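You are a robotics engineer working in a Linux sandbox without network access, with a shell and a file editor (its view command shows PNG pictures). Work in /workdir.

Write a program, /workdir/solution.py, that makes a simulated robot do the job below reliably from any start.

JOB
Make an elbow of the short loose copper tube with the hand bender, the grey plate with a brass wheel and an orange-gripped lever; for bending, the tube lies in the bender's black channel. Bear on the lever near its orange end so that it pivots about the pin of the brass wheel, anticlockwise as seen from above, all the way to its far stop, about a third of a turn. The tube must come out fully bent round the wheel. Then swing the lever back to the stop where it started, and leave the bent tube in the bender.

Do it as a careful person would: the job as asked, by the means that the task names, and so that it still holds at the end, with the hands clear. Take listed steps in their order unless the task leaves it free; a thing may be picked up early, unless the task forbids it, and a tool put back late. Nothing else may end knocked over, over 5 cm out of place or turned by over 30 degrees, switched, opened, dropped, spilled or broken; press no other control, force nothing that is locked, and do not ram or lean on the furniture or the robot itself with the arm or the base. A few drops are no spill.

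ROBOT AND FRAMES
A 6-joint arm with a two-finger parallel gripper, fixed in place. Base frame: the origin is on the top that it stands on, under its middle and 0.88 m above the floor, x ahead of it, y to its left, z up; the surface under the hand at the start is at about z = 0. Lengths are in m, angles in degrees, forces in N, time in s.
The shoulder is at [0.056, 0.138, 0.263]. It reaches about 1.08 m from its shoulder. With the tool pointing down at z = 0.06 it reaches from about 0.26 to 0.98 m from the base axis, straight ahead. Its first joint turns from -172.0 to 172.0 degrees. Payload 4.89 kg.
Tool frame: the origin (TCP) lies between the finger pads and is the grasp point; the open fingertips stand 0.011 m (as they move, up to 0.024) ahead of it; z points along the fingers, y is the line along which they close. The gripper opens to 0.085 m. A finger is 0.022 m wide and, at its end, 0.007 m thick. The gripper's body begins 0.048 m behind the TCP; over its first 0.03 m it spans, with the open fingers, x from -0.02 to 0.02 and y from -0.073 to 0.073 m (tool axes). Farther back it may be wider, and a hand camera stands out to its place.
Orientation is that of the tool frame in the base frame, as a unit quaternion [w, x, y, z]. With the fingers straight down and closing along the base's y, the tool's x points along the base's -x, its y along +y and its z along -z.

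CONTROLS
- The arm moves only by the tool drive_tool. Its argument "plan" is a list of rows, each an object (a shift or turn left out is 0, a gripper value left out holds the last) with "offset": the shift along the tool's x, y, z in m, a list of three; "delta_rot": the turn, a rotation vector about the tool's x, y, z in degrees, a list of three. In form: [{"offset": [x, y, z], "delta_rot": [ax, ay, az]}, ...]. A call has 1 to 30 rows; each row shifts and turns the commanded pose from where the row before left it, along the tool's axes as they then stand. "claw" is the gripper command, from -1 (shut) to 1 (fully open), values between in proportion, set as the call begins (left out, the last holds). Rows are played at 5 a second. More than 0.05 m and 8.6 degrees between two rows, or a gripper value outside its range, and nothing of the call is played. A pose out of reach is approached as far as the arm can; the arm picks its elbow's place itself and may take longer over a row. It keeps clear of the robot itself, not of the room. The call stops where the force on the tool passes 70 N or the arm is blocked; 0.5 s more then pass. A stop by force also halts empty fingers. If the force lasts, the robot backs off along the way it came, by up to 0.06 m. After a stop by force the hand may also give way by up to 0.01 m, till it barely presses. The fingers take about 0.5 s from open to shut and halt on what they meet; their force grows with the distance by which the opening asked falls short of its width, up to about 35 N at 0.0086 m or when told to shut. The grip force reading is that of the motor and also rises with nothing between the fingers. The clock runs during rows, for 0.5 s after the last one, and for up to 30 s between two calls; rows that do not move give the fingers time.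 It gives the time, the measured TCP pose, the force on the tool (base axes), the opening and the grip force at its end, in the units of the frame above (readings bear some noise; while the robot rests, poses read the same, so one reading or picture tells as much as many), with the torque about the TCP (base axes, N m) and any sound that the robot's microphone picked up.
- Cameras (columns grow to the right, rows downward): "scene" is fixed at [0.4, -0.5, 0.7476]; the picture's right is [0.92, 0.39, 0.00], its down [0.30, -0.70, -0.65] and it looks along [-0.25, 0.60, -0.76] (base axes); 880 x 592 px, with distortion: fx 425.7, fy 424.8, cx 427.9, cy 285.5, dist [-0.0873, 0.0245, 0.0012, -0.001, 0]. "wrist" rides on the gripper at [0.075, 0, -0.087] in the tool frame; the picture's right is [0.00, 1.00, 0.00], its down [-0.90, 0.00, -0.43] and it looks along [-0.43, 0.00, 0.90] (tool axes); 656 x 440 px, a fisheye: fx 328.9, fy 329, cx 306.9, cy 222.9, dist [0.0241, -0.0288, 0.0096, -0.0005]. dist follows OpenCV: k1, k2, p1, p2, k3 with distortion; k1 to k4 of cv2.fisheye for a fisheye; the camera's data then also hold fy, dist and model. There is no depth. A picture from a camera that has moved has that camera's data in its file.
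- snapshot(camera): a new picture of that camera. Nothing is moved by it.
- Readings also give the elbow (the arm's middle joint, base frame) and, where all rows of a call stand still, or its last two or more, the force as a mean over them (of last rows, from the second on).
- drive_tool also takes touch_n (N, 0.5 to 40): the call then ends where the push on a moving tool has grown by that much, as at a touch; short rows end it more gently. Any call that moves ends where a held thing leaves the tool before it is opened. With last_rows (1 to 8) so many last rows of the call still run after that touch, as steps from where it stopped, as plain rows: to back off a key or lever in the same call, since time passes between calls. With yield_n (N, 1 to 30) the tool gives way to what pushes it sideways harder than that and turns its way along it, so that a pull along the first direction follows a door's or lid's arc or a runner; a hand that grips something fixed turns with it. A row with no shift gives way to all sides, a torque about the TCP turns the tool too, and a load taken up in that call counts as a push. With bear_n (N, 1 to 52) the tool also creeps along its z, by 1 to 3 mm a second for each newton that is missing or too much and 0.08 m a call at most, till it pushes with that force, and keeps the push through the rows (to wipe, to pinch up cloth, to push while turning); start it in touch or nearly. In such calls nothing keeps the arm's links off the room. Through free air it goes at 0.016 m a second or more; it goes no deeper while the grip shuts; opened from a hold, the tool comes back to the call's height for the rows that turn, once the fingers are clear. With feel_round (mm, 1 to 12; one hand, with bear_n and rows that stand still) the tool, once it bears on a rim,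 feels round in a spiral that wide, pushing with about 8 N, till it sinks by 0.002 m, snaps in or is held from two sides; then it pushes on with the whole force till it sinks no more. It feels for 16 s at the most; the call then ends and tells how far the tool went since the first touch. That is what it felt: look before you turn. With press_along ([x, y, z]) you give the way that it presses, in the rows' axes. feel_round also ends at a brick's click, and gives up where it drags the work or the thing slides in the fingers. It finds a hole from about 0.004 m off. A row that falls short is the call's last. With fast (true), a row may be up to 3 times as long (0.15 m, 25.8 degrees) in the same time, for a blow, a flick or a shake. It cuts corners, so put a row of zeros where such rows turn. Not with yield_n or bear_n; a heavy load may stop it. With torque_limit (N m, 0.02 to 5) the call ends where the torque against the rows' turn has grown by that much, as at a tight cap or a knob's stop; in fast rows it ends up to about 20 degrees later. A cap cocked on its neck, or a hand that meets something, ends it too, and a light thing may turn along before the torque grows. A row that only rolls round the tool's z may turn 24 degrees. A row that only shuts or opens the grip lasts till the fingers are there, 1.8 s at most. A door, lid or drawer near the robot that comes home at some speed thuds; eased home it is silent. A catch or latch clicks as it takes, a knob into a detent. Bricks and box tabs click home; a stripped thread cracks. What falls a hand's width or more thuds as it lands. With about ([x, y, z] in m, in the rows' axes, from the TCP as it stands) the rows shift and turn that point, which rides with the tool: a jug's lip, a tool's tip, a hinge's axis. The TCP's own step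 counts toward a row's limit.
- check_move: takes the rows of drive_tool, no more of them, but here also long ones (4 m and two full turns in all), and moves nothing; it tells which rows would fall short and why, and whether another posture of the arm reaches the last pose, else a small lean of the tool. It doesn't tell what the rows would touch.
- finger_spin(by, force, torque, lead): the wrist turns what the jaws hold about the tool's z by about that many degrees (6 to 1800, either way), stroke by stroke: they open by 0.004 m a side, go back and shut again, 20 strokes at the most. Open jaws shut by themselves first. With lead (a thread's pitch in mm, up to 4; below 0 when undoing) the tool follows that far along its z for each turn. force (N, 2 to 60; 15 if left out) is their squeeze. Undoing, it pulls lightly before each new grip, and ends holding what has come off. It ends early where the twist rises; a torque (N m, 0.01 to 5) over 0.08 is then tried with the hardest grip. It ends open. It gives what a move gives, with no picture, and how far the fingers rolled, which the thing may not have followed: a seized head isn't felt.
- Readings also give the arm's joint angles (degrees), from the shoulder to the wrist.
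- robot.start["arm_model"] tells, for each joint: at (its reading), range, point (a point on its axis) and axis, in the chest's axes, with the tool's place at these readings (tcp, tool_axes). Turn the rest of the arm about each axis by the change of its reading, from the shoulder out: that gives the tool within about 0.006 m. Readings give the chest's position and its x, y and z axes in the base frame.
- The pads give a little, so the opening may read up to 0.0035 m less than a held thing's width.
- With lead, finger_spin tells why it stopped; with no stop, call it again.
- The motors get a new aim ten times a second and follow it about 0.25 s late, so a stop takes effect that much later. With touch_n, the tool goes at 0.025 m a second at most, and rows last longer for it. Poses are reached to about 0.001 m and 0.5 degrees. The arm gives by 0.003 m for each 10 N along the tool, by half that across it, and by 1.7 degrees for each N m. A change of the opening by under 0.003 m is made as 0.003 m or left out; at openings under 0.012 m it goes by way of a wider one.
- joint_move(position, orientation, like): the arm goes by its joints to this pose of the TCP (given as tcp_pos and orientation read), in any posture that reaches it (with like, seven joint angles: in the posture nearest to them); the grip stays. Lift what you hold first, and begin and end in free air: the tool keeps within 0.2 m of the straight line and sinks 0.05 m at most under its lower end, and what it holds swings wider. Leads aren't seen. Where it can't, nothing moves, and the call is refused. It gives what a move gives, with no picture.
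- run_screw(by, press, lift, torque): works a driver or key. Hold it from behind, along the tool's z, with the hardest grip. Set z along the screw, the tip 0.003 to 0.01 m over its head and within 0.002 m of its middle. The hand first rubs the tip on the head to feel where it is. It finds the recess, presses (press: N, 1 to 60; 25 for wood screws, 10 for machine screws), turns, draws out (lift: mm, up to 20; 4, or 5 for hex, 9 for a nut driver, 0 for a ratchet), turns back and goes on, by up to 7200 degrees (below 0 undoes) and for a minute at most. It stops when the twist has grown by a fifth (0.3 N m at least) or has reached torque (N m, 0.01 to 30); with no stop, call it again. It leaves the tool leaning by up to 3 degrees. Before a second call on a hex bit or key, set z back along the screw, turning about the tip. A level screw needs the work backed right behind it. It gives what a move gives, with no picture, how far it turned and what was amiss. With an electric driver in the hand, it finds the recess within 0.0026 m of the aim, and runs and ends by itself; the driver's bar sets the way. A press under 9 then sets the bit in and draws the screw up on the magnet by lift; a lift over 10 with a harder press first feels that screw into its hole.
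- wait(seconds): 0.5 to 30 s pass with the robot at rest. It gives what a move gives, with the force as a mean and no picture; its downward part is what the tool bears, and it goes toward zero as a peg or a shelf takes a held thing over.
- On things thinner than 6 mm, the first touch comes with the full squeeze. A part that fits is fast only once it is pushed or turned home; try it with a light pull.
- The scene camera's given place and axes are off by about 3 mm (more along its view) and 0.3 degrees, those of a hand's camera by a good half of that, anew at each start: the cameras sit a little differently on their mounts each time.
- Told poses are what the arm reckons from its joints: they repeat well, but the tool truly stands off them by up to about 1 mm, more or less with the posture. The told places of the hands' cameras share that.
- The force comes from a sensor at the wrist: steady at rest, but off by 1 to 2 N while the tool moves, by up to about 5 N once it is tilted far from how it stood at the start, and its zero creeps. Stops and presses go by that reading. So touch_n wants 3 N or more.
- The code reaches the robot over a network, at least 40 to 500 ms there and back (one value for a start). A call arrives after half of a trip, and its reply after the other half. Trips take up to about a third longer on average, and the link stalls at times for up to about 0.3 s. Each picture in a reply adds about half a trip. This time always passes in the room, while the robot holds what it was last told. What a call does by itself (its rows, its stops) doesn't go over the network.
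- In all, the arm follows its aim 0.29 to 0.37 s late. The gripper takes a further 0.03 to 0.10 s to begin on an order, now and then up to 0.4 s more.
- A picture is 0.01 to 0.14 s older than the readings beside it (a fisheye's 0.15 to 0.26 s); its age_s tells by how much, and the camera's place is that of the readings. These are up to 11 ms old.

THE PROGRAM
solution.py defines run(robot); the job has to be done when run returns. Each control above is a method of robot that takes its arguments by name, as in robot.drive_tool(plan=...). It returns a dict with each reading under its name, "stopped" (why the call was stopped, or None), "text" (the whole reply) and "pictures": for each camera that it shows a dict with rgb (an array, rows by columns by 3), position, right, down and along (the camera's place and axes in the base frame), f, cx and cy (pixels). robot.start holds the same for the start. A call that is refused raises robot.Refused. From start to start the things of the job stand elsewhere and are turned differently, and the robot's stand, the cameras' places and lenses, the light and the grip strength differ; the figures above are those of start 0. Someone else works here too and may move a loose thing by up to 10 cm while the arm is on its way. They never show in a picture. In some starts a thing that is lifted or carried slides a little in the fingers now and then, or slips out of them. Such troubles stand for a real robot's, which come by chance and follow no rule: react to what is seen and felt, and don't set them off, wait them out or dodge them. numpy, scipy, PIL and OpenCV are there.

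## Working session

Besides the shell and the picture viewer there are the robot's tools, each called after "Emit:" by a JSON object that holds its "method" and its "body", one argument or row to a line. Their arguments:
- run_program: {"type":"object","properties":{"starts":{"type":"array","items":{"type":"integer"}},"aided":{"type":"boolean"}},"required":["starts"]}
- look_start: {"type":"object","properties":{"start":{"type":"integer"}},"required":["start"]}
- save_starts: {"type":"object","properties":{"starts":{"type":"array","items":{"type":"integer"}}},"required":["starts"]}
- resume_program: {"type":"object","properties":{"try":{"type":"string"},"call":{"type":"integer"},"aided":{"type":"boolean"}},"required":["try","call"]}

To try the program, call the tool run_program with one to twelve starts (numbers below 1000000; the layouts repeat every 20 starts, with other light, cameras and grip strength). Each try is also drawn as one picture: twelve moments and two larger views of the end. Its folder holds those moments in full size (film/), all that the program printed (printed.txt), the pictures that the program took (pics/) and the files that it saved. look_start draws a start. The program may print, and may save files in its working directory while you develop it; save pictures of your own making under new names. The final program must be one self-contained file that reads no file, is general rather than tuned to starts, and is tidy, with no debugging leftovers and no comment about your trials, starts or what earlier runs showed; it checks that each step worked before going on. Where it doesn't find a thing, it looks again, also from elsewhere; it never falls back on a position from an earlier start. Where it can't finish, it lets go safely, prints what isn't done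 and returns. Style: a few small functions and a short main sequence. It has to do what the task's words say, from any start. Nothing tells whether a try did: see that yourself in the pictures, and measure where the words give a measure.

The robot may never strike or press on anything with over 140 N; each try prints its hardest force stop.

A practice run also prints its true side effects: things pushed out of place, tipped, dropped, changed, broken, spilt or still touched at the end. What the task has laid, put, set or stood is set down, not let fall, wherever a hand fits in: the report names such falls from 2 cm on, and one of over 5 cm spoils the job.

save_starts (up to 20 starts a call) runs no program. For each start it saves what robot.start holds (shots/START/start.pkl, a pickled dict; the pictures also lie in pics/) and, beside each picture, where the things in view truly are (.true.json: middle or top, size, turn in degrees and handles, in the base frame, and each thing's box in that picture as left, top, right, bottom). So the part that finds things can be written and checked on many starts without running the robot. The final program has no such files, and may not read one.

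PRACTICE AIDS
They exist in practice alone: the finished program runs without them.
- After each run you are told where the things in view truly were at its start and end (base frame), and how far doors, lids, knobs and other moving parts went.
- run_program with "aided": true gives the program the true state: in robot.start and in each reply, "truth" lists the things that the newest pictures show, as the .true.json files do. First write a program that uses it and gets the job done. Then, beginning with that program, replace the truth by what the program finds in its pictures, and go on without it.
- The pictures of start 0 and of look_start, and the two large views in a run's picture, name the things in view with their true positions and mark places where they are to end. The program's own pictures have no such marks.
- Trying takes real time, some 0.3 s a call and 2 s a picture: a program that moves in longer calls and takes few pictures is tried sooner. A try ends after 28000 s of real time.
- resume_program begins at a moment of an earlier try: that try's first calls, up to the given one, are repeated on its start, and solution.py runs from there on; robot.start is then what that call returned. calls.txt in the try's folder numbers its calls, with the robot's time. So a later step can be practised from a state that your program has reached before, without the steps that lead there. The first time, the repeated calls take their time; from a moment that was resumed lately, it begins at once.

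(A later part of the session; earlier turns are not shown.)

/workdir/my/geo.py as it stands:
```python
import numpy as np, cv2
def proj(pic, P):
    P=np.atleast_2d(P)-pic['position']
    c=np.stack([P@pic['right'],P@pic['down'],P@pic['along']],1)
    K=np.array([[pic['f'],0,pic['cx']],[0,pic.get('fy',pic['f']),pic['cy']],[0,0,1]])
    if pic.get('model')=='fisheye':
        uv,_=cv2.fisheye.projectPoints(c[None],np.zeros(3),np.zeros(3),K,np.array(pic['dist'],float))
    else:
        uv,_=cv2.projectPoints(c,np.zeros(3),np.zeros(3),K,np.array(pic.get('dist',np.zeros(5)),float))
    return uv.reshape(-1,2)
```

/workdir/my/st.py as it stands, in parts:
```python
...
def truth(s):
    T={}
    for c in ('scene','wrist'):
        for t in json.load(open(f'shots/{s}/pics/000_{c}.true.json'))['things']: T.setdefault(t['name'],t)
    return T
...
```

View /workdir/my/o.png

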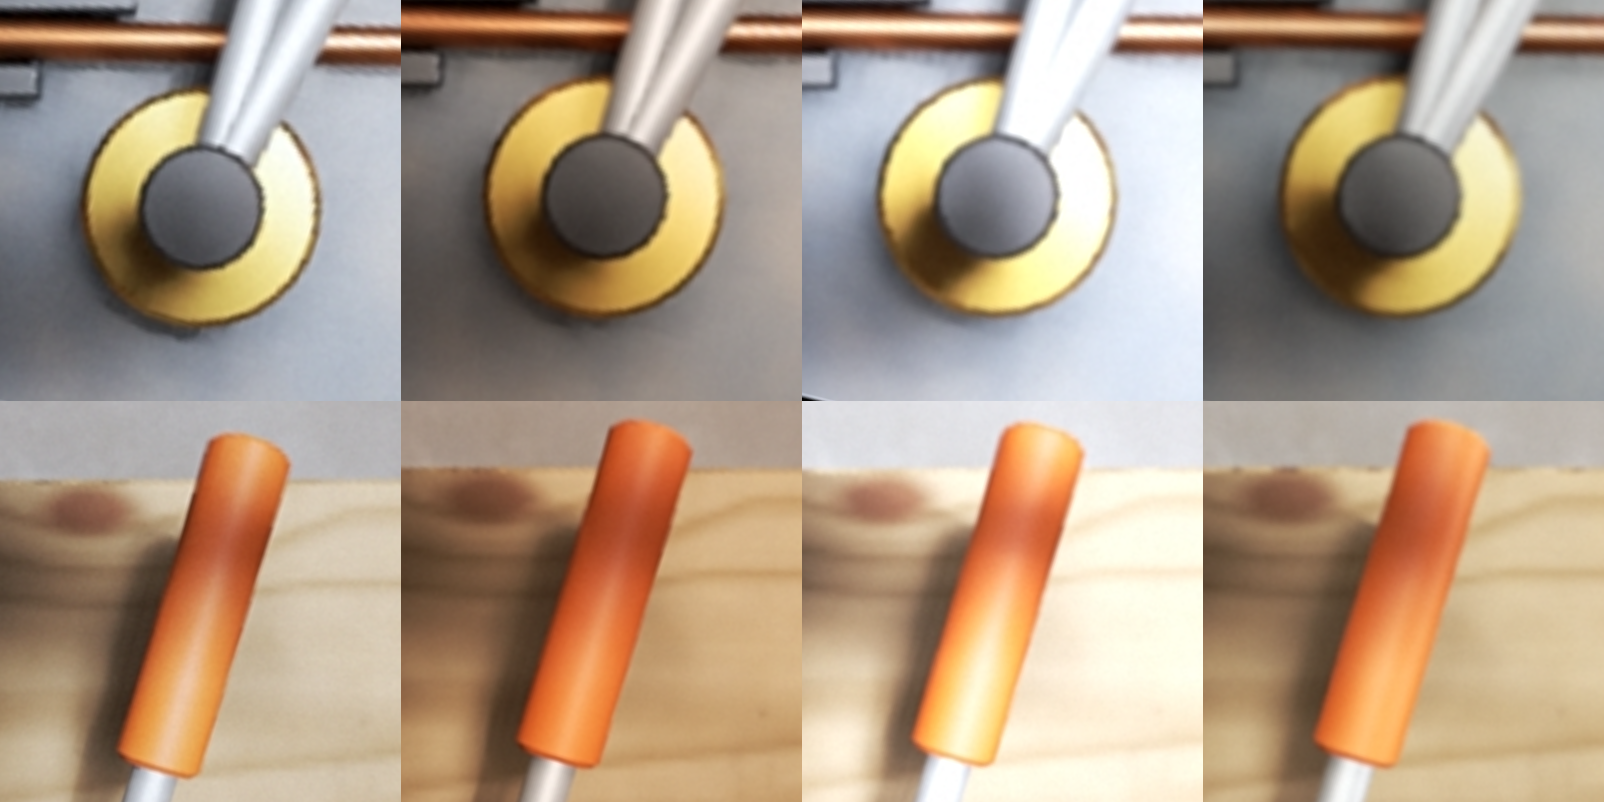

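```bash
cd /workdir; cat > solution.py <<'E'
"""Bend the copper tube in the hand bender, then swing the lever back to its rest stop."""
from collections import namedtuple

import cv2
import numpy as np
from scipy.signal import fftconvolve
from scipy.spatial.transform import Rotation

# The bender's build, in m and degrees; a "rise" is a height above the lever's axis.
LEVER_HEIGHT = 0.085          # above the bench, a first guess that two views refine
LEVER_LENGTH = 0.28           # from the pin to the middle of the orange grip
GRIP_WIDTH = 0.026
DISCS = ((0.0355, -0.029), (0.016, 0.009))    # radius and rise of the wheel and of the pin's cap
TUBE_RISE = -0.038
CHANNEL_TURN = 73.4           # from the resting lever to the way the channel feeds the tube
# Stretches of tube, from one point to another, about the pin and with x along the channel.
CHANNEL_LEG = ((-0.135, -0.052), (-0.045, -0.051))
STRAIGHT_LEG = ((0.055, -0.050), (0.115, -0.049))
BENT_LEG = ((0.039, 0.030), (0.036, 0.080))
FULL_BEND = 85.0

# The hand and its swing.
CAMERA_OFFSET = 0.075         # the wrist camera stands this far behind the fingers
AJAR, SHUT = 0.5, -1.0
GIVE = 1e-4                   # m that the arm yields for each N
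WIND_UP = 0.055               # degrees of swing that the arm's give takes up for each N
STRIDE, CREEP = 15.0, 0.7     # degrees of swing in one call: under way, and close to a stop
FAR_STOP_FROM = 112.0         # the far stop is felt for from this swing on ...
STOP_WITHIN = 20.0            # ... and over this many degrees
STOP_PUSH, MAX_PUSH = 6.0, 60.0

Bar = namedtuple("Bar", "sharpness middle yaw")
Bender = namedtuple("Bender", "pin z length rest")


class Unfinished(Exception):
    """A step of the job could not be done."""


def heading(yaw):
    return np.array([np.cos(np.radians(yaw)), np.sin(np.radians(yaw))])


def bearing(vector):
    return np.degrees(np.arctan2(vector[1], vector[0]))


def wrap(angle):
    return (angle + 180) % 360 - 180


def upright(xy, z, yaw):
    """The pose with the fingers straight down, closing across the heading yaw."""
    return np.array([*xy, z]), Rotation.from_euler("yz", [180, yaw], degrees=True)


# ---------------------------------------------------------------- seeing

def top_view(pic, middle, z, half, cell, yaw=0.0):
    """The picture laid on the level plane z: half = (along, across) yaw, columns along yaw."""
    along, across = heading(yaw), heading(yaw + 90)
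    corner = np.array([*(middle - half[0] * along - half[1] * across), z]) - pic["position"]
    axes = np.array([pic["right"], pic["down"], pic["along"]])
    plane = axes @ np.column_stack([[*along * cell, 0], [*across * cell, 0], corner])
    matrix = np.array([[pic["f"], 0, pic["cx"]], [0, pic.get("fy", pic["f"]), pic["cy"]], [0, 0, 1]])
    lens = cv2.fisheye if pic.get("model") == "fisheye" else cv2
    size = tuple(round(2 * h / cell) + 1 for h in half)
    maps = lens.initUndistortRectifyMap(matrix, np.array(pic.get("dist", np.zeros(4)), float),
                                        np.eye(3), np.linalg.inv(plane), size, cv2.CV_32FC1)
    return cv2.GaussianBlur(cv2.remap(pic["rgb"].astype(np.float32), *maps, cv2.INTER_LINEAR), (0, 0), 1)


def orangeness(view):
    red, green, blue = cv2.split(view)
    return (2 * red - green - blue) / (2 * red + 60)


def orange_bars(pic, middle, z, half, cell):
    """The orange patches shaped like the lever's grip, the most sharply outlined first."""
    orange = orangeness(top_view(pic, middle, z, (half, half), cell))
    edge = np.hypot(*np.gradient(orange))
    bars = []
    for level in np.arange(0.12, 0.6, 0.02):
        outlines, _ = cv2.findContours(np.uint8(orange > level), cv2.RETR_LIST, cv2.CHAIN_APPROX_NONE)
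        for outline in (o for o in outlines if len(o) * cell > 0.15):
            centre, sides, tilt = cv2.minAreaRect(outline)
            width, length = np.sort(sides) * cell
            solid = cv2.contourArea(outline) > 0.72 * sides[0] * sides[1]
            if solid and 0.085 < length < 0.15 and 0.019 < width < 0.055:
                bars.append(Bar(edge[outline[:, 0, 1], outline[:, 0, 0]].mean(),
                                middle - half + np.array(centre) * cell, tilt + 90 * (sides[0] < sides[1])))
    bars.sort(key=lambda bar: -bar.sharpness)
    return [bar for i, bar in enumerate(bars)
            if all(np.linalg.norm(bar.middle - other.middle) > 0.02 for other in bars[:i])]


def find_pin(pic, near, z, half=0.09, cell=0.001):
    """The common centre of the wheel's and the cap's rims, and how well edges follow them (0 to 1)."""
    ticks = np.arange(-40, 41) * cell
    offset = ticks + 1j * ticks[:, None]
    fit = 0
    for radius, rise in DISCS:
        down, right = np.gradient(top_view(pic, near, z + rise, (half, half), cell), axis=(0, 1))
        slope = right + 1j * down
        edges = (slope ** 2).sum(2) / ((abs(slope) ** 2).sum(2) + 12)
        rim = np.exp(-((abs(offset) - radius) / 0.0015) ** 2)
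        fit += fftconvolve(edges, rim * np.exp(-2j * np.angle(offset)) / rim.sum(), "same").real / len(DISCS)
    row, column = np.unravel_index(fit.argmax(), fit.shape)
    return fit.max(), near - half + np.array([column, row]) * cell


def find_bender(pic):
    """The pin and the grip's middle: an orange bar that points at a wheel. None if there is none."""
    best, found = 0.4, None
    for bar in orange_bars(pic, pic["position"][:2], LEVER_HEIGHT, 1.1, 0.002)[:8]:
        for yaw in (bar.yaw, bar.yaw + 180):
            fit, pin = find_pin(pic, bar.middle + LEVER_LENGTH * heading(yaw), LEVER_HEIGHT)
            if fit > best and abs(np.linalg.norm(bar.middle - pin) - LEVER_LENGTH) < 0.04:
                best, found = fit, (pin, bar.middle)
    return found


def find_grip(pic, near, z):
    """The middle of the grip that lies close to the given place, or None."""
    bars = orange_bars(pic, near, z, 0.13, 0.0007)
    return bars[0].middle if bars else None


def find_leg(pic, bender, leg, half_width=0.016, cell=0.001):
    """The bearing of the copper that runs along this stretch of the bender, or None."""
    feed = bender.rest + CHANNEL_TURN
    start, end = bender.pin + np.array(leg) @ [heading(feed), heading(feed + 90)]
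    yaw, half = bearing(end - start), (np.linalg.norm(end - start) / 2, half_width)
    orange = orangeness(top_view(pic, (start + end) / 2, bender.z + TUBE_RISE, half, cell, yaw))
    copper = orange > np.maximum(orange[0], orange[-1]) + 0.08
    rows, columns = np.nonzero(copper)
    if copper.any(0).mean() < 0.9:
        return None
    return yaw + np.degrees(np.arctan(np.polyfit(columns, rows, 1)[0]))


def tube_bend(pic, bender, free_leg):
    """The angle between the tube's leg in the channel and its free leg; None unless both are seen."""
    held, free = (find_leg(pic, bender, leg) for leg in (CHANNEL_LEG, free_leg))
    return None if held is None or free is None else wrap(free - held)
E
cat > my/ev.py <<'E'
import pickle,numpy as np,cv2,sys,time,glob
sys.path[:0]=['my','.']
from st import truth
import solution as S
np.set_printoptions(suppress=True,linewidth=170,precision=1)
def cands(pic):
    out=[]
    for i,bar in enumerate(S.orange_bars(pic, pic["position"][:2], S.LEVER_HEIGHT, 1.1, 0.002)[:8]):
        for yaw in (bar.yaw, bar.yaw + 180):
            fit, pin = S.find_pin(pic, bar.middle + S.LEVER_LENGTH * S.heading(yaw), S.LEVER_HEIGHT)
            out.append((fit,pin,bar,i))
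    return out
R=[]
for s in range(60):
    p=pickle.load(open(f'shots/{s}/start.pkl','rb'))['pictures']['scene']
    L=truth(s)['bender lever']; pv=np.array(L['pivot'][:2]);h=np.array(L['handles'][0][:2])
    t=time.time(); c=cands(p); t=time.time()-t
    good=[x for x in c if np.linalg.norm(x[1]-pv)<0.02 and np.linalg.norm(x[2].middle-h)<0.03]
    bad=[x[0] for x in c if not any(x is g for g in good)]
    if not good: print('miss',s,len(c)); continue
    g=max(good,key=lambda x:x[0])
    R.append([g[0]*100,max(bad)*100,*(g[1]-pv)*1e3,*(g[2].middle-h)*1e3,g[3],len(c)/2,t,g[2].sharpness*1000])
print('fit badfit pinerr griperr rank n time sharp');print(np.percentile(R,[0,10,50,90,100],axis=0))
for s in range(1,13):
    d=pickle.load(open(f'runs/003_start{s}/shots.pkl','rb')); A,B,C=d['shots'][1:]
    f=S.find_bender(A); g=S.find_grip(B,d['h'],0.085)
    b=S.Bender(f[0],0.085,0.28,S.bearing(g-f[0]))
    print(s,(f[0]-d['pv'])*1e3,(f[1]-d['h'])*1e3,(g-d['h'])*1e3,'%.2f'%S.find_pin(A,d['pv'],0.085)[0],np.array([S.tube_bend(P,b,l) for P in (A,C) for l in (S.STRAIGHT_LEG,S.BENT_LEG)],float))
E
python3 my/ev.py
```

```text
miss 40 14
miss 46 16
fit badfit pinerr griperr rank n time sharp
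[[ 26.   20.9  -8.9  -8.   -9.7  -7.6   0.    2.    0.1  74. ]
 [ 47.6  23.4  -5.1  -3.6  -4.7  -3.1   0.    4.    0.1  77.5]
 [ 55.4  27.5   0.7   5.4   0.2   2.9   1.    7.    0.2  89.4]
 [ 60.2  33.9   5.7  12.8   4.8   8.5   2.    8.    0.2 104.6]
 [ 62.   40.1   9.7  18.1   6.4  12.4   4.    8.    0.2 110.8]]
1 [1.  2.2] [0.5 0.6] [0.7 1.2] 0.75 [ 0.6  nan  nan 93.6]
2 [ 1.6 -1.5] [ 3.1 -7.1] [ 0.8 -2.3] 0.77 [ 1.   nan  nan 93.8]Traceback (most recent call last):
  File "/workdir/my/ev.py", line 27, in <module>
    b=S.Bender(f[0],0.085,0.28,S.bearing(g-f[0]))
               ~^^^
TypeError: 'NoneType' object is not subscriptable
```

```bash
cd /workdir; cat > my/dbg.py <<'E'
import pickle,numpy as np,cv2,sys
sys.path[:0]=['my','.']
from st import truth
import solution as S
items=[]
fits=[]
for s in range(60):
    p=pickle.load(open(f'shots/{s}/start.pkl','rb'))['pictures']['scene']
    L=truth(s)['bender lever']; pv=np.array(L['pivot'][:2]);h=np.array(L['handles'][0][:2])
    fits.append((S.find_pin(p,pv,0.085)[0],s,p,pv,h))
fits.sort(key=lambda x:x[0]); print([(round(f[0],2),f[1]) for f in fits[:8]])
items=[f[1:] for f in fits if f[1] in (40,46)]+[f[1:] for f in fits[:2]]
d=pickle.load(open('runs/003_start3/shots.pkl','rb')); items.append((3,d['shots'][1],d['pv'],d['h']))
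cols=[]
for s,p,pv,h in items:
    v=S.top_view(p,h,0.085,(0.1,0.1),0.002); o=S.orangeness(v)
    w=S.top_view(p,pv,0.06,(0.1,0.1),0.002)
    col=np.vstack([v[:,:,::-1].astype(np.uint8),cv2.applyColorMap(np.uint8(np.clip(o/0.6,0,1)*255),cv2.COLORMAP_TURBO),w[:,:,::-1].astype(np.uint8)])
    col=cv2.resize(col,None,fx=2.6,fy=2.6); cv2.putText(col,str(s),(5,25),0,1,(0,255,0),2); cols.append(col)
cv2.imwrite('my/o.png',np.hstack(cols))
E
python3 my/dbg.py
```

```text
[(np.float64(0.26), 24), (np.float64(0.37), 33), (np.float64(0.39), 35), (np.float64(0.42), 31), (np.float64(0.47), 9), (np.float64(0.47), 21), (np.float64(0.48), 48), (np.float64(0.5), 39)]
```

View /workdir/my/o.png

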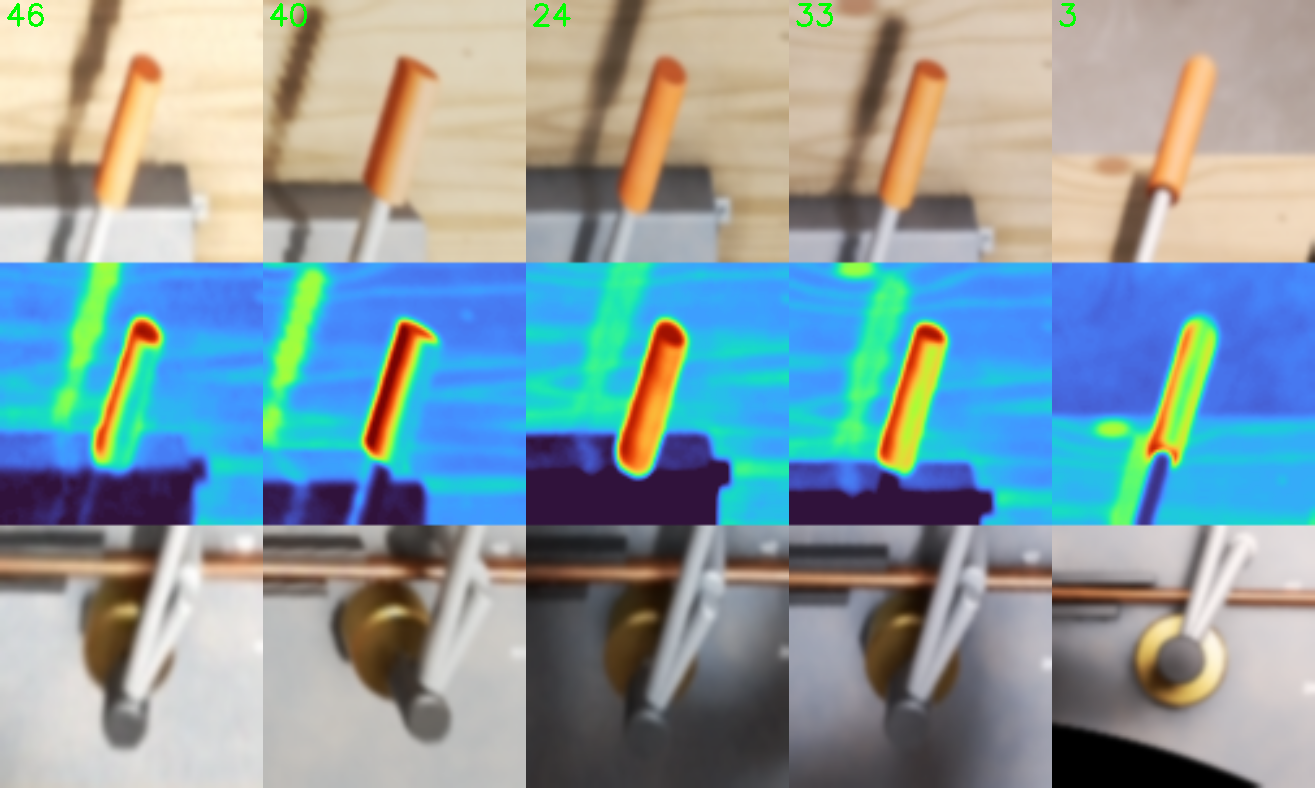

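```bash
cd /workdir; python3 - <<'E'
s=open('solution.py').read()
a=s.index('def orangeness(view)'); b=s.index('def find_leg(')
new='''def tint(view, channel):
    """How far a colour channel exceeds the next: red over green is orange, green over blue is brass."""
    return (view[..., channel] - view[..., channel + 1]) / (view[..., channel] + 60)


def shape_fit(view, colour, outside, cell):
    """For each cell, how well a shape centred there fits: edges along its rim, more colour within
    than around it. outside(x, y) is the distance outside the shape's rim, negative within."""
    ticks = np.arange(-round(0.07 / cell), round(0.07 / cell) + 1) * cell
    gap = outside(*np.meshgrid(ticks, ticks))
    rim = np.exp(-(gap / (1.5 * cell)) ** 2)
    within, around = gap < 0, (gap > 0) & (gap < 0.015)
    down, right = np.gradient(np.log(view + 30), axis=(0, 1))
    slope = right + 1j * down
    edges = (slope ** 2).sum(2) / ((abs(slope) ** 2).sum(2) + 6e-4)
    normals = rim * np.exp(-2j * np.arctan2(*np.gradient(gap))) / rim.sum()
    contrast = within / within.sum() - around / around.sum()
    return fftconvolve(edges, normals, "same").real + 2 * cv2.filter2D(colour, -1, contrast)


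def peak(fit, middle, cell, yaw=0.0):
    """The best fit in a top view, and its place."""
    row, column = np.unravel_index(fit.argmax(), fit.shape) - (np.array(fit.shape) - 1) / 2
    return fit.max(), middle + cell * (column * heading(yaw) + row * heading(yaw + 90))


def find_pin(pic, near, z, half, cell):
    """The common centre of the brass wheel and of the pin's cap above it, or None."""
    wheel, cap = (top_view(pic, near, z + rise, (half, half), cell) for rise in (WHEEL_RISE, CAP_RISE))
    fit = (shape_fit(wheel, tint(wheel, 1), lambda x, y: np.hypot(x, y) - WHEEL_RADIUS, cell)
           + shape_fit(cap, 0 * tint(cap, 1), lambda x, y: np.hypot(x, y) - CAP_RADIUS, cell))
    return peak(fit, near, cell)


def find_grip(pic, pin, z, yaws, cell):
    """The middle of the orange grip, sought at these bearings from the pin, or None."""
    fits = []
    for yaw in yaws:
        near = pin + LEVER_LENGTH * heading(yaw)
        view = top_view(pic, near, z, (0.1, 0.05), cell, yaw)
        fit = shape_fit(view, tint(view, 0), lambda x, y: np.maximum(abs(x) - GRIP[0] / 2, abs(y) - GRIP[1] / 2), cell)
        fits.append(peak(fit, near, cell, yaw))
    return max(fits, key=lambda f: f[0])


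'''
s=s[:a]+new+s[b:]
s=s.replace("GRIP_WIDTH = 0.026\nDISCS = ((0.0355, -0.029), (0.016, 0.009))    # radius and rise of the wheel and of the pin's cap\n","GRIP = 0.104, 0.026\nWHEEL_RADIUS, WHEEL_RISE = 0.0355, -0.029\nCAP_RADIUS, CAP_RISE = 0.016, 0.009\n")
s=s.replace("orange = orangeness(top_view(pic, (start + end) / 2, bender.z + TUBE_RISE, half, cell, yaw))","orange = tint(top_view(pic, (start + end) / 2, bender.z + TUBE_RISE, half, cell, yaw), 0)")
open('solution.py','w').write(s)
E
cat > my/ev.py <<'E'
import pickle,numpy as np,cv2,sys,time,glob
sys.path[:0]=['my','.']
from st import truth
import solution as S
np.set_printoptions(suppress=True,linewidth=170,precision=1)
orig=S.peak; last={}
def peak(fit,*a):
    f=fit.copy(); r,c=np.unravel_index(f.argmax(),f.shape); k=int(0.04/a[1]); f[max(r-k,0):r+k,max(c-k,0):c+k]=0; last['second']=f.max()
    return orig(fit,*a)
S.peak=peak
R=[]
for s in range(60):
    p=pickle.load(open(f'shots/{s}/start.pkl','rb'))['pictures']['scene']
    L=truth(s)['bender lever']; pv=np.array(L['pivot'][:2]);h=np.array(L['handles'][0][:2])
    t=time.time(); f,pin=S.find_pin(p,np.array([0.4,0]),0.085,0.8,0.0015); sec=last['second']
    g,gr=S.find_grip(p,pin,0.085,range(0,360,6),0.002);t=time.time()-t
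    gb,_=S.find_grip(p,pin,0.085,range(-40,250,6),0.002)
    row=[f*100,sec*100,*(pin-pv)*1e3,g*100,gb*100,*(gr-h)*1e3,t]
    if np.linalg.norm(pin-pv)>0.025 or np.linalg.norm(gr-h)>0.03: print('miss',s,np.array(row)); continue
    R.append(row)
print('fit second pinerr gripfit bad griperr time');print(np.percentile(R,[0,10,50,90,100],axis=0))
for s in range(1,13):
    d=pickle.load(open(f'runs/003_start{s}/shots.pkl','rb')); A,B,C=d['shots'][1:]
    f,pin=S.find_pin(A,d['pv'],0.085,0.09,0.0007); sec=last['second']
    a0=S.bearing(d['h']-d['pv'])
    ga,gA=S.find_grip(A,pin,0.085,a0+np.arange(-4,5,2),0.0007);gb,gB=S.find_grip(B,pin,0.085,a0+np.arange(-4,5,2),0.0007)
    b=S.Bender(pin,0.085,0.28,S.bearing(gB-pin))
    print(s,(pin-d['pv'])*1e3,(gA-d['h'])*1e3,(gB-d['h'])*1e3,np.array([f,sec,ga,gb])*100,np.array([S.tube_bend(P,b,l) for P in (A,C) for l in (S.STRAIGHT_LEG,S.BENT_LEG)],float))
E
python3 my/ev.py
```

```text
miss 24 [  88.6   86.6 -541.2 -136.7   89.    88.8 -812.9  304.1    0.5]
miss 33 [117.7  93.7 528.2  19.3  73.7  71.7 682.8 521.9   0.5]
fit second pinerr gripfit bad griperr time
[[ 99.3  67.1  -8.7  -8.3  79.   54.8 -12.7  -9.2   0.5]
 [110.7  71.2  -4.2  -3.7  96.2  58.8  -6.7  -4.4   0.5]
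 [131.9  89.5   0.3   4.8 107.5  63.9  -1.4   3.3   0.5]
 [141.9 107.1   4.8  12.1 113.5  69.    3.6  10.6   0.6]
 [145.6 115.5   9.3  14.8 133.   76.2   6.8  18.5   0.8]]
1 [1.  2.5] [ 2.3 -5.5] [1.2 0.7] [190.6  37.9 112.  128.6] [ 1.   nan  nan 93.1]
2 [ 1. -1.] [  4.  -11.9] [ 1.1 -2.5] [193.5  43.7 116.2 132.3] [ 0.2  nan  nan 93.2]
3 [-1.   2.5] [ 1.3 -6.7] [-0.4  1.6] [187.1  40.   98.9 122.9] [ 0.3  nan  nan 93.1]
4 [0.4 0.3] [ 1.4 -7. ] [ 0.3 -0.7] [191.1  40.2 112.2 124. ] [ 1.   nan  nan 93.4]
5 [-1.  -0.3] [ 1.6 -7.9] [-0.9 -2.1] [191.1  38.8 111.9 127.4] [ 0.5  nan  nan 92.7]
6 [-0.4 -1. ] [  0.7 -10.6] [-1.1 -2.3] [186.5  42.2  90.8 119.1] [ 1.   nan  nan 94.4]
7 [-1.7  1. ] [  1.3 -13. ] [-1.2 -2. ] [185.5  37.   88.8 120.4] [ 0.3  nan  nan 93.2]
8 [ 0.4 -1. ] [  1.8 -11.9] [ 0.5 -2.8] [188.5  38.1  98.9 118.6] [ 0.3  nan  nan 93.1]
9 [-1.  -0.3] [  2.6 -11.3] [-0.  -2.6] [188.6  39.3 110.8 127.4] [ 1.3  nan  nan 93.3]
10 [-1.7  1. ] [  3.2 -16.8] [-0.5 -1.8] [196.4  36.  107.5 122.6] [ 0.8  nan  nan 93.6]
11 [1.  2.5] [ 5.3 -8.3] [ 2.3 -0.4] [195.9  42.2 124.2 137.5] [ 0.1  nan  nan 93.5]
12 [-1.7  1.8] [  1.8 -11.1] [-1.5 -0.4] [191.3  40.9 113.5 129.2] [ 0.3  nan  nan 93.3]
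```

```bash
cd /workdir; python3 - <<'E'
s=open('solution.py').read()
s=s.replace('''    return peak(fit, near, cell)


def find_grip''','''    gaudy = cv2.blur(abs(tint(wheel, 0)) + abs(tint(wheel, 1)), (round(0.15 / cell),) * 2)
    return peak(fit - 2 * gaudy, near, cell)


def find_grip''')
open('solution.py','w').write(s)
E
sed -i 's/0.085,0.09,0.0007/0.085,0.09,0.001/' my/ev.py; python3 my/ev.py
```

```text
miss 24 [  47.9   47.3 -541.2 -136.7   89.    88.8 -812.9  304.1    0.5]
fit second pinerr gripfit bad griperr time
[[ 68.8  29.1  -8.7  -8.3  79.   54.8 -12.7  -9.2   0.5]
 [ 85.   40.4  -4.5  -3.5  96.2  58.9  -6.6  -4.4   0.5]
 [103.9  48.3   0.3   5.3 107.5  64.   -1.4   3.3   0.6]
 [114.8  53.9   4.8  12.  113.4  69.    3.6  10.5   0.6]
 [118.8  65.4   9.3  14.8 133.   76.2   6.8  18.5   0.7]]
1 [1. 2.] [ 2.3 -6. ] [1.  0.9] [163.   22.4 112.1 127.8] [ 0.4  nan  nan 93.1]
2 [ 1. -1.] [  3.9 -11.8] [ 1.1 -2.5] [160.9  19.6 116.2 132.2] [ 0.4  nan  nan 93.2]
3 [-1.  3.] [ 0.7 -6.3] [-0.2  1.5] [159.7  23.2  98.7 123.1] [ 0.7  nan  nan 93.2]
4 [0. 0.] [ 1.8 -7.1] [-0.2 -0.4] [164.8  22.6 111.8 123.3] [ 0.3  nan  nan 93.4]
5 [-2.  0.] [ 1.5 -8.1] [-0.3 -2. ] [165.5  27.2 111.8 127.7] [ 1.1  nan  nan 92.7]
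6 [-1. -1.] [  0.9 -11. ] [-0.8 -2.7] [160.4  24.4  90.6 118.8] [ 0.6  nan  nan 93.7]
7 [-2.  1.] [  2.  -13.5] [-0.8 -1.9] [156.3  19.6  89.3 119.8] [ 0.9  nan  nan 93.1]
8 [ 0. -1.] [  2.1 -11.7] [ 0.8 -2.5] [160.7  23.   99.1 118.3] [ 0.4  nan  nan 93. ]
9 [-1. -1.] [  2.4 -11.3] [-0.2 -2.5] [166.1  27.1 110.7 127.5] [ 0.7  nan  nan 93.3]
10 [-2.  1.] [  3.6 -16.6] [-0.8 -1.9] [165.4  17.3 107.5 123.1] [ 1.1  nan  nan 93.5]
11 [1. 2.] [ 5.3 -8.7] [ 2.  -0.2] [170.2  24.3 124.4 137.1] [ 0.8  nan  nan 93.3]
12 [-2.  1.] [  2. -11.] [-1.3 -0.3] [168.   25.7 113.1 129.8] [ 0.1  nan  nan 93.1]
```

```bash
cd /workdir; cat > solution.py <<'E'
"""Bend the copper tube in the hand bender, then swing the lever back to its rest stop."""
from collections import namedtuple

import cv2
import numpy as np
from scipy.signal import fftconvolve
from scipy.spatial.transform import Rotation

# The bender's build, in m and degrees. A "rise" is a height above the lever's axis.
LEVER_HEIGHT = 0.085          # above the bench; measured anew before the grip is taken
LEVER_LENGTH = 0.28           # from the pin to the middle of the orange grip
GRIP_LENGTH, GRIP_WIDTH = 0.104, 0.026
WHEEL_RADIUS, WHEEL_RISE = 0.0355, -0.029
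CAP_RADIUS, CAP_RISE = 0.016, 0.009
TUBE_RISE = -0.038
CHANNEL_TURN = 73.4           # from the resting lever to the way the channel feeds the tube
# Stretches of tube, from one point to another, about the pin and with x along the channel.
CHANNEL_LEG = (-0.135, -0.052), (-0.045, -0.051)
STRAIGHT_LEG = (0.055, -0.050), (0.115, -0.049)
BENT_LEG = (0.039, 0.030), (0.036, 0.080)
FULL_BEND = 87.0

# Looking.
GOOD_FIT = 0.75
CAMERA_OFFSET = 0.075         # the wrist camera stands this far behind the fingers
CLEAR_HEIGHT = 0.25           # the hand travels above everything on the bender
LOOKOUTS = 0.0, -30.0, 30.0   # bearings from the robot's base

# Swinging. Lever angles count anticlockwise from its rest.
AJAR, SHUT = 0.5, -1.0
GIVE = 1e-4                   # m that the arm yields for each N
WIND_UP = 0.055               # degrees of swing that this give takes up for each N
STRIDE, CREEP = 15.0, 0.7     # degrees in one call: under way, and close to a stop
FAR_STOP, REST_STOP = (112.0, 132.0), (2.5, -2.0)    # the angles between which each stop is felt for
STOP_PUSH, MAX_PUSH = 6.0, 60.0

Bender = namedtuple("Bender", "pin rest")    # the pin's x and y, and the resting lever's bearing


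class Unfinished(Exception):
    """A step of the job could not be done."""


def heading(yaw):
    return np.array([np.cos(np.radians(yaw)), np.sin(np.radians(yaw))])


def bearing(vector):
    return np.degrees(np.arctan2(vector[1], vector[0]))


def wrap(angle):
    return (angle + 180) % 360 - 180


def upright(xy, z, yaw):
    """The pose with the fingers straight down, closing across the bearing yaw."""
    return np.array([*xy, z]), Rotation.from_euler("yz", [180, yaw], degrees=True)


# ---------------------------------------------------------------- pictures

def top_view(pic, middle, z, half, cell, yaw=0.0):
    """The picture laid on the level plane z, columns along yaw; half is (along, across)."""
    counts = np.round(np.array(half) / cell).astype(int)
    along, across = cell * heading(yaw), cell * heading(yaw + 90)
    corner = np.array([*(middle - counts @ [along, across]), z]) - pic["position"]
    axes = np.array([pic["right"], pic["down"], pic["along"]])
    plane = axes @ np.column_stack([[*along, 0], [*across, 0], corner])
    matrix = np.array([[pic["f"], 0, pic["cx"]], [0, pic.get("fy", pic["f"]), pic["cy"]], [0, 0, 1]])
    lens = cv2.fisheye if pic.get("model") == "fisheye" else cv2
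    maps = lens.initUndistortRectifyMap(matrix, np.array(pic.get("dist", np.zeros(4)), float), np.eye(3),
                                        np.linalg.inv(plane), (2 * counts + 1).tolist(), cv2.CV_32FC1)
    return cv2.GaussianBlur(cv2.remap(pic["rgb"].astype(np.float32), *maps, cv2.INTER_LINEAR), (0, 0), 1)


def tints(view):
    """How orange (red over green) and how brassy (green over blue) each cell is."""
    red, green, blue = cv2.split(view)
    return (red - green) / (red + 60), (green - blue) / (green + 60)


def shape_fit(view, cell, outside, tint=None):
    """How well a shape centred on each cell fits: edges along its rim, more tint in it than round it.

    outside(x, y) is the distance from the shape's rim, negative within.
    """
    ticks = np.arange(-round(0.07 / cell), round(0.07 / cell) + 1) * cell
    gap = outside(*np.meshgrid(ticks, ticks))
    rim = np.exp(-(gap / (1.5 * cell)) ** 2)
    normals = rim * np.exp(-2j * np.arctan2(*np.gradient(gap))) / rim.sum()
    down, right = np.gradient(np.log(view + 30), axis=(0, 1))
    slope = right + 1j * down
    edges = (slope ** 2).sum(2) / ((abs(slope) ** 2).sum(2) + 6e-4)
    fit = fftconvolve(edges, normals, "same").real
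    if tint is not None:
        within, around = gap < 0, (gap > 0) & (gap < 0.015)
        fit += 2 * cv2.filter2D(tint, -1, within / within.sum() - around / around.sum())
    return fit


def peak(fit, middle, cell, yaw=0.0):
    """The best fit in a top view, and its place."""
    row, column = np.unravel_index(fit.argmax(), fit.shape) - (np.array(fit.shape) - 1) / 2
    return fit.max(), middle + cell * (column * heading(yaw) + row * heading(yaw + 90))


def find_pin(pic, near, half, cell):
    """The common centre of a brass wheel on a grey plate and of the cap above it, or None."""
    wheel, cap = (top_view(pic, near, LEVER_HEIGHT + rise, (half, half), cell) for rise in (WHEEL_RISE, CAP_RISE))
    orange, brass = tints(wheel)
    not_grey = cv2.blur(abs(orange) + abs(brass), (round(0.15 / cell),) * 2)
    fit, pin = peak(shape_fit(wheel, cell, lambda x, y: np.hypot(x, y) - WHEEL_RADIUS, brass)
                    + shape_fit(cap, cell, lambda x, y: np.hypot(x, y) - CAP_RADIUS) - 2 * not_grey, near, cell)
    return pin if fit > GOOD_FIT else None


def find_grip(pic, pin, yaws, cell=0.001):
    """The middle of the orange grip, sought at these bearings from the pin, or None."""
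    def outside(x, y):
        return np.maximum(abs(x) - GRIP_LENGTH / 2, abs(y) - GRIP_WIDTH / 2)

    peaks = []
    for yaw in yaws:
        near = pin + LEVER_LENGTH * heading(yaw)
        view = top_view(pic, near, LEVER_HEIGHT, (0.1, 0.05), cell, yaw)
        peaks.append(peak(shape_fit(view, cell, outside, tints(view)[0]), near, cell, yaw))
    fit, middle = max(peaks, key=lambda found: found[0])
    return middle if fit > GOOD_FIT else None


def find_bender(pic, near, half, cell):
    """The bender within half of the place near, or None."""
    pin = find_pin(pic, near, half, cell)
    grip = None if pin is None else find_grip(pic, pin, range(0, 360, 4), 1.3 * cell)
    return None if grip is None else Bender(pin, bearing(grip - pin))


def find_leg(pic, bender, leg):
    """The bearing of the copper that runs along this stretch of the bender, or None."""
    feed = bender.rest + CHANNEL_TURN
    start, end = bender.pin + np.array(leg) @ [heading(feed), heading(feed + 90)]
    yaw, half = bearing(end - start), (np.linalg.norm(end - start) / 2, 0.016)
    orange, _ = tints(top_view(pic, (start + end) / 2, LEVER_HEIGHT + TUBE_RISE, half, 0.001, yaw))
    copper = orange > np.maximum(orange[0], orange[-1]) + 0.07
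    if copper.any(0).mean() < 0.85:
        return None
    rows, columns = np.nonzero(copper)
    return yaw + np.degrees(np.arctan(np.polyfit(columns, rows, 1)[0]))


def tube_bend(pic, bender, free_leg):
    """The angle between the tube's leg in the channel and its free leg; None unless both are seen."""
    held, free = (find_leg(pic, bender, leg) for leg in (CHANNEL_LEG, free_leg))
    return None if held is None or free is None else wrap(free - held)


# ---------------------------------------------------------------- the arm

class Arm:
    """The robot, with its newest readings (now) and the pose last asked of it (aim)."""

    def __init__(self, robot):
        self.robot, self.now = robot, robot.start
        self.aim = self.pose()

    def pose(self):
        return np.array(self.now["tcp_pos"]), Rotation.from_quat(np.roll(self.now["orientation"], -1))

    def force(self):
        return np.array(self.now.get("mean force", self.now["wrist_force"]))

    def picture(self, camera):
        return self.robot.snapshot(camera=camera)["pictures"][camera]

    def follow(self, poses, **options):
        """Drive through the poses and settle; False if the call was stopped."""
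        plan = []
        for place, turn in poses:
            back = self.aim[1].inv()
            plan.append({"offset": back.apply(place - self.aim[0]).tolist(),
                         "delta_rot": (back * turn).as_rotvec(degrees=True).tolist()})
            self.aim = place, turn
        self.now = self.robot.drive_tool(plan=plan + [{}, {}], **options)
        return not self.now["stopped"]

    def go(self, goal, step=0.035, **options):
        """Move straight to a pose through free air; False if it was not reached."""
        place, turn = self.aim = self.pose()
        shift, spin = goal[0] - place, (turn.inv() * goal[1]).as_rotvec()
        count = 1 + int(max(np.linalg.norm(shift) / step, np.degrees(np.linalg.norm(spin)) / 7))
        poses = [(place + shift * k, turn * Rotation.from_rotvec(spin * k)) for k in np.arange(1, count + 1) / count]
        return (all(self.follow(poses[i:i + 28], **options) for i in range(0, count, 28))
                and np.linalg.norm(self.pose()[0] - goal[0]) < 0.01)

    def claw(self, command):
        self.follow([self.aim] * 3, claw=command)

    def let_go(self):
        """Open the fingers and rise straight up, clear of the bender."""
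        self.claw(AJAR)
        place, turn = self.pose()
        self.go((np.array([*place[:2], max(place[2], CLEAR_HEIGHT)]), turn), step=0.02)


# ---------------------------------------------------------------- looking

def look(arm, spot, yaw, find):
    """Hold the wrist camera over a spot, then beside it, till find(picture) gives something.

    Returns that, or None, and the last picture.
    """
    found = pic = None
    for aside, higher in (0.0, 0.0), (0.035, 0.03), (-0.035, 0.06):
        hand = spot + CAMERA_OFFSET * heading(yaw) + aside * heading(yaw + 90)
        if not arm.go(upright(hand, CLEAR_HEIGHT + 0.02 + higher, yaw), claw=1):
            raise Unfinished("the hand could not get over the bender")
        pic = arm.picture("wrist")
        found = find(pic)
        if found is not None:
            break
    return found, pic


def overviews(arm):
    """Wide pictures of the bench: those of the start, then more with the hand at the lookouts."""
    yield from arm.robot.start["pictures"].values()
    for yaw in LOOKOUTS:
        arm.go(upright(0.4 * heading(yaw), CLEAR_HEIGHT + 0.1, yaw), claw=1)
        yield from (arm.picture(camera) for camera in ("scene", "wrist"))


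def survey(arm):
    """Find the bender from afar, then measure it from straight above its pin."""
    for overview in overviews(arm):
        rough = find_bender(overview, np.array([0.4, 0.0]), 0.8, 0.0015)
        if rough:
            bender, _ = look(arm, rough.pin, rough.rest, lambda pic: find_bender(pic, rough.pin, 0.1, 0.001))
            if bender:
                return bender
    raise Unfinished("the bender was not found")


def inspect_tube(arm, bender, free_leg):
    """The tube's bend if it lies in the channel and along free_leg, else None; and the picture."""
    return look(arm, bender.pin - 0.04 * heading(bender.rest), bender.rest,
                lambda pic: tube_bend(pic, bender, free_leg))


def locate_grip(arm, pin, yaw):
    """The middle and height of the grip near this bearing, from a view from either side of it."""
    middles, slants = [], []
    for aside in 0.07, -0.07:
        spot = pin + (LEVER_LENGTH - 0.025) * heading(yaw) + aside * heading(yaw + 90)
        middle, pic = look(arm, spot, yaw, lambda pic: find_grip(pic, pin, yaw + np.arange(-18, 19, 2)))
        if middle is None:
            raise Unfinished("the lever's orange grip was not found")
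        middles.append(middle)
        slants.append((pic["position"][:2] - middle) / (pic["position"][2] - LEVER_HEIGHT))
    spread = slants[0] - slants[1]
    rise = (middles[1] - middles[0]) @ spread / (spread @ spread)
    return np.mean(middles, 0) + rise * np.mean(slants, 0), LEVER_HEIGHT + rise


# ---------------------------------------------------------------- the lever

def take_grip(arm, pin, yaw):
    """Close the fingers across the orange grip, which lies near this bearing from the pin."""
    for _ in range(3):
        middle, z = locate_grip(arm, pin, yaw)
        yaw = bearing(middle - pin)
        if (arm.go(upright(middle, z + 0.05, yaw), claw=AJAR)
                and arm.go(upright(middle, z, yaw), step=0.005, touch_n=8)):
            arm.claw(SHUT)
            if abs(arm.now["opening"] - GRIP_WIDTH) < 0.006:
                return
        arm.let_go()
    raise Unfinished("the lever's grip could not be taken")


def turn_lever(arm, pin, by):
    """Carry the held grip round the pin by so many degrees, giving way to any push across the arc."""
    place, turn = arm.aim
    hub = np.array([*pin, place[2]])
    ahead = np.array([*heading(bearing(place - hub) + 90), 0])
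    spoke = place - hub + GIVE * (arm.force() - arm.force() @ ahead * ahead)
    spins = [Rotation.from_euler("z", angle, degrees=True) for angle in np.linspace(0, by, 2 + int(abs(by) / 1.6))[1:]]
    return arm.follow([(hub + spin.apply(spoke), spin * turn) for spin in spins])


def feel_lever(arm, bender, sense):
    """The held lever's angle, the push on it in this sense, and how far the fingers are prised apart."""
    yaw = bearing(arm.pose()[0][:2] - bender.pin)
    prised = arm.now["opening"] - GRIP_WIDTH
    angle = wrap(yaw - bender.rest) - sense * np.degrees(prised / 2 / LEVER_LENGTH)
    return angle, -sense * arm.force()[:2] @ heading(yaw + 90), prised


def swing_to_stop(arm, bender, stop):
    """Swing the held lever, creeping at the end, till it stalls on this stop; returns its angle there."""
    first, last = stop
    sense = np.sign(last - first)
    angle, drag, _ = feel_lever(arm, bender, sense)
    for _ in range(60):
        before, step = angle, np.clip(sense * (first - angle), CREEP, STRIDE)
        free = turn_lever(arm, bender.pin, sense * step)
        angle, push, prised = feel_lever(arm, bender, sense)
        if not free or push > MAX_PUSH:
            raise Unfinished(f"the lever is blocked at {angle:.0f} degrees")
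        if prised < -GRIP_WIDTH / 2:
            arm.let_go()
            take_grip(arm, bender.pin, bender.rest + before)
            angle, _, _ = feel_lever(arm, bender, sense)
        elif sense * (angle - last) > 0:
            break
        elif sense * (angle - before) > 0.35 * step:
            drag = push
        elif step < 2 * CREEP and (push > drag + STOP_PUSH or prised > 0.004):
            turn_lever(arm, bender.pin, -sense * WIND_UP * push)
            return angle
    raise Unfinished(f"no stop was felt; the lever stands at {angle:.0f} degrees")


def check_result(arm, bender):
    """See that the tube lies fully bent in the bender and the lever at its rest; returns the bend."""
    bend, pic = inspect_tube(arm, bender, BENT_LEG)
    if bend is None or bend < FULL_BEND:
        raise Unfinished("the tube is not seen fully bent round the wheel")
    grip = find_grip(pic, bender.pin, bender.rest + np.arange(-6, 7, 2))
    if grip is None or abs(wrap(bearing(grip - bender.pin) - bender.rest)) > 2:
        raise Unfinished("the lever is not seen back at its rest")
    return bend


def run(robot):
    arm = Arm(robot)
    try:
        arm.let_go()
        bender = survey(arm)
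        if inspect_tube(arm, bender, STRAIGHT_LEG)[0] is None:
            raise Unfinished("the tube does not lie in the channel, so it was not bent")
        take_grip(arm, bender.pin, bender.rest)
        far = swing_to_stop(arm, bender, FAR_STOP)
        back = swing_to_stop(arm, bender, REST_STOP)
        arm.let_go()
        bend = check_result(arm, bender)
        print(f"Done: tube bent by {bend:.0f} degrees; lever swung to {far:.1f} and back to {back:.1f} degrees.")
    except (Unfinished, robot.Refused) as why:
        arm.let_go()
        print(f"Not done: {why}.")
E
python3 -c "
import solution as S,pickle,numpy as np
for s in (0,24,33,40):
    d=pickle.load(open(f'shots/{s}/start.pkl','rb'))
    print([S.find_bender(p,np.array([0.4,0]),0.8,0.0015) for p in d['pictures'].values()])
"
```

```text
[Bender(pin=array([0.3595, 0.1935]), rest=np.float64(-72.7924784201137)), None]
[None, None]
[None, Bender(pin=array([0.358 , 0.1395]), rest=np.float64(-73.54201612847798))]
[Bender(pin=array([0.364, 0.192]), rest=np.float64(-74.37622356925318)), Bender(pin=array([0.361, 0.186]), rest=np.float64(-40.1343162634918))]
```

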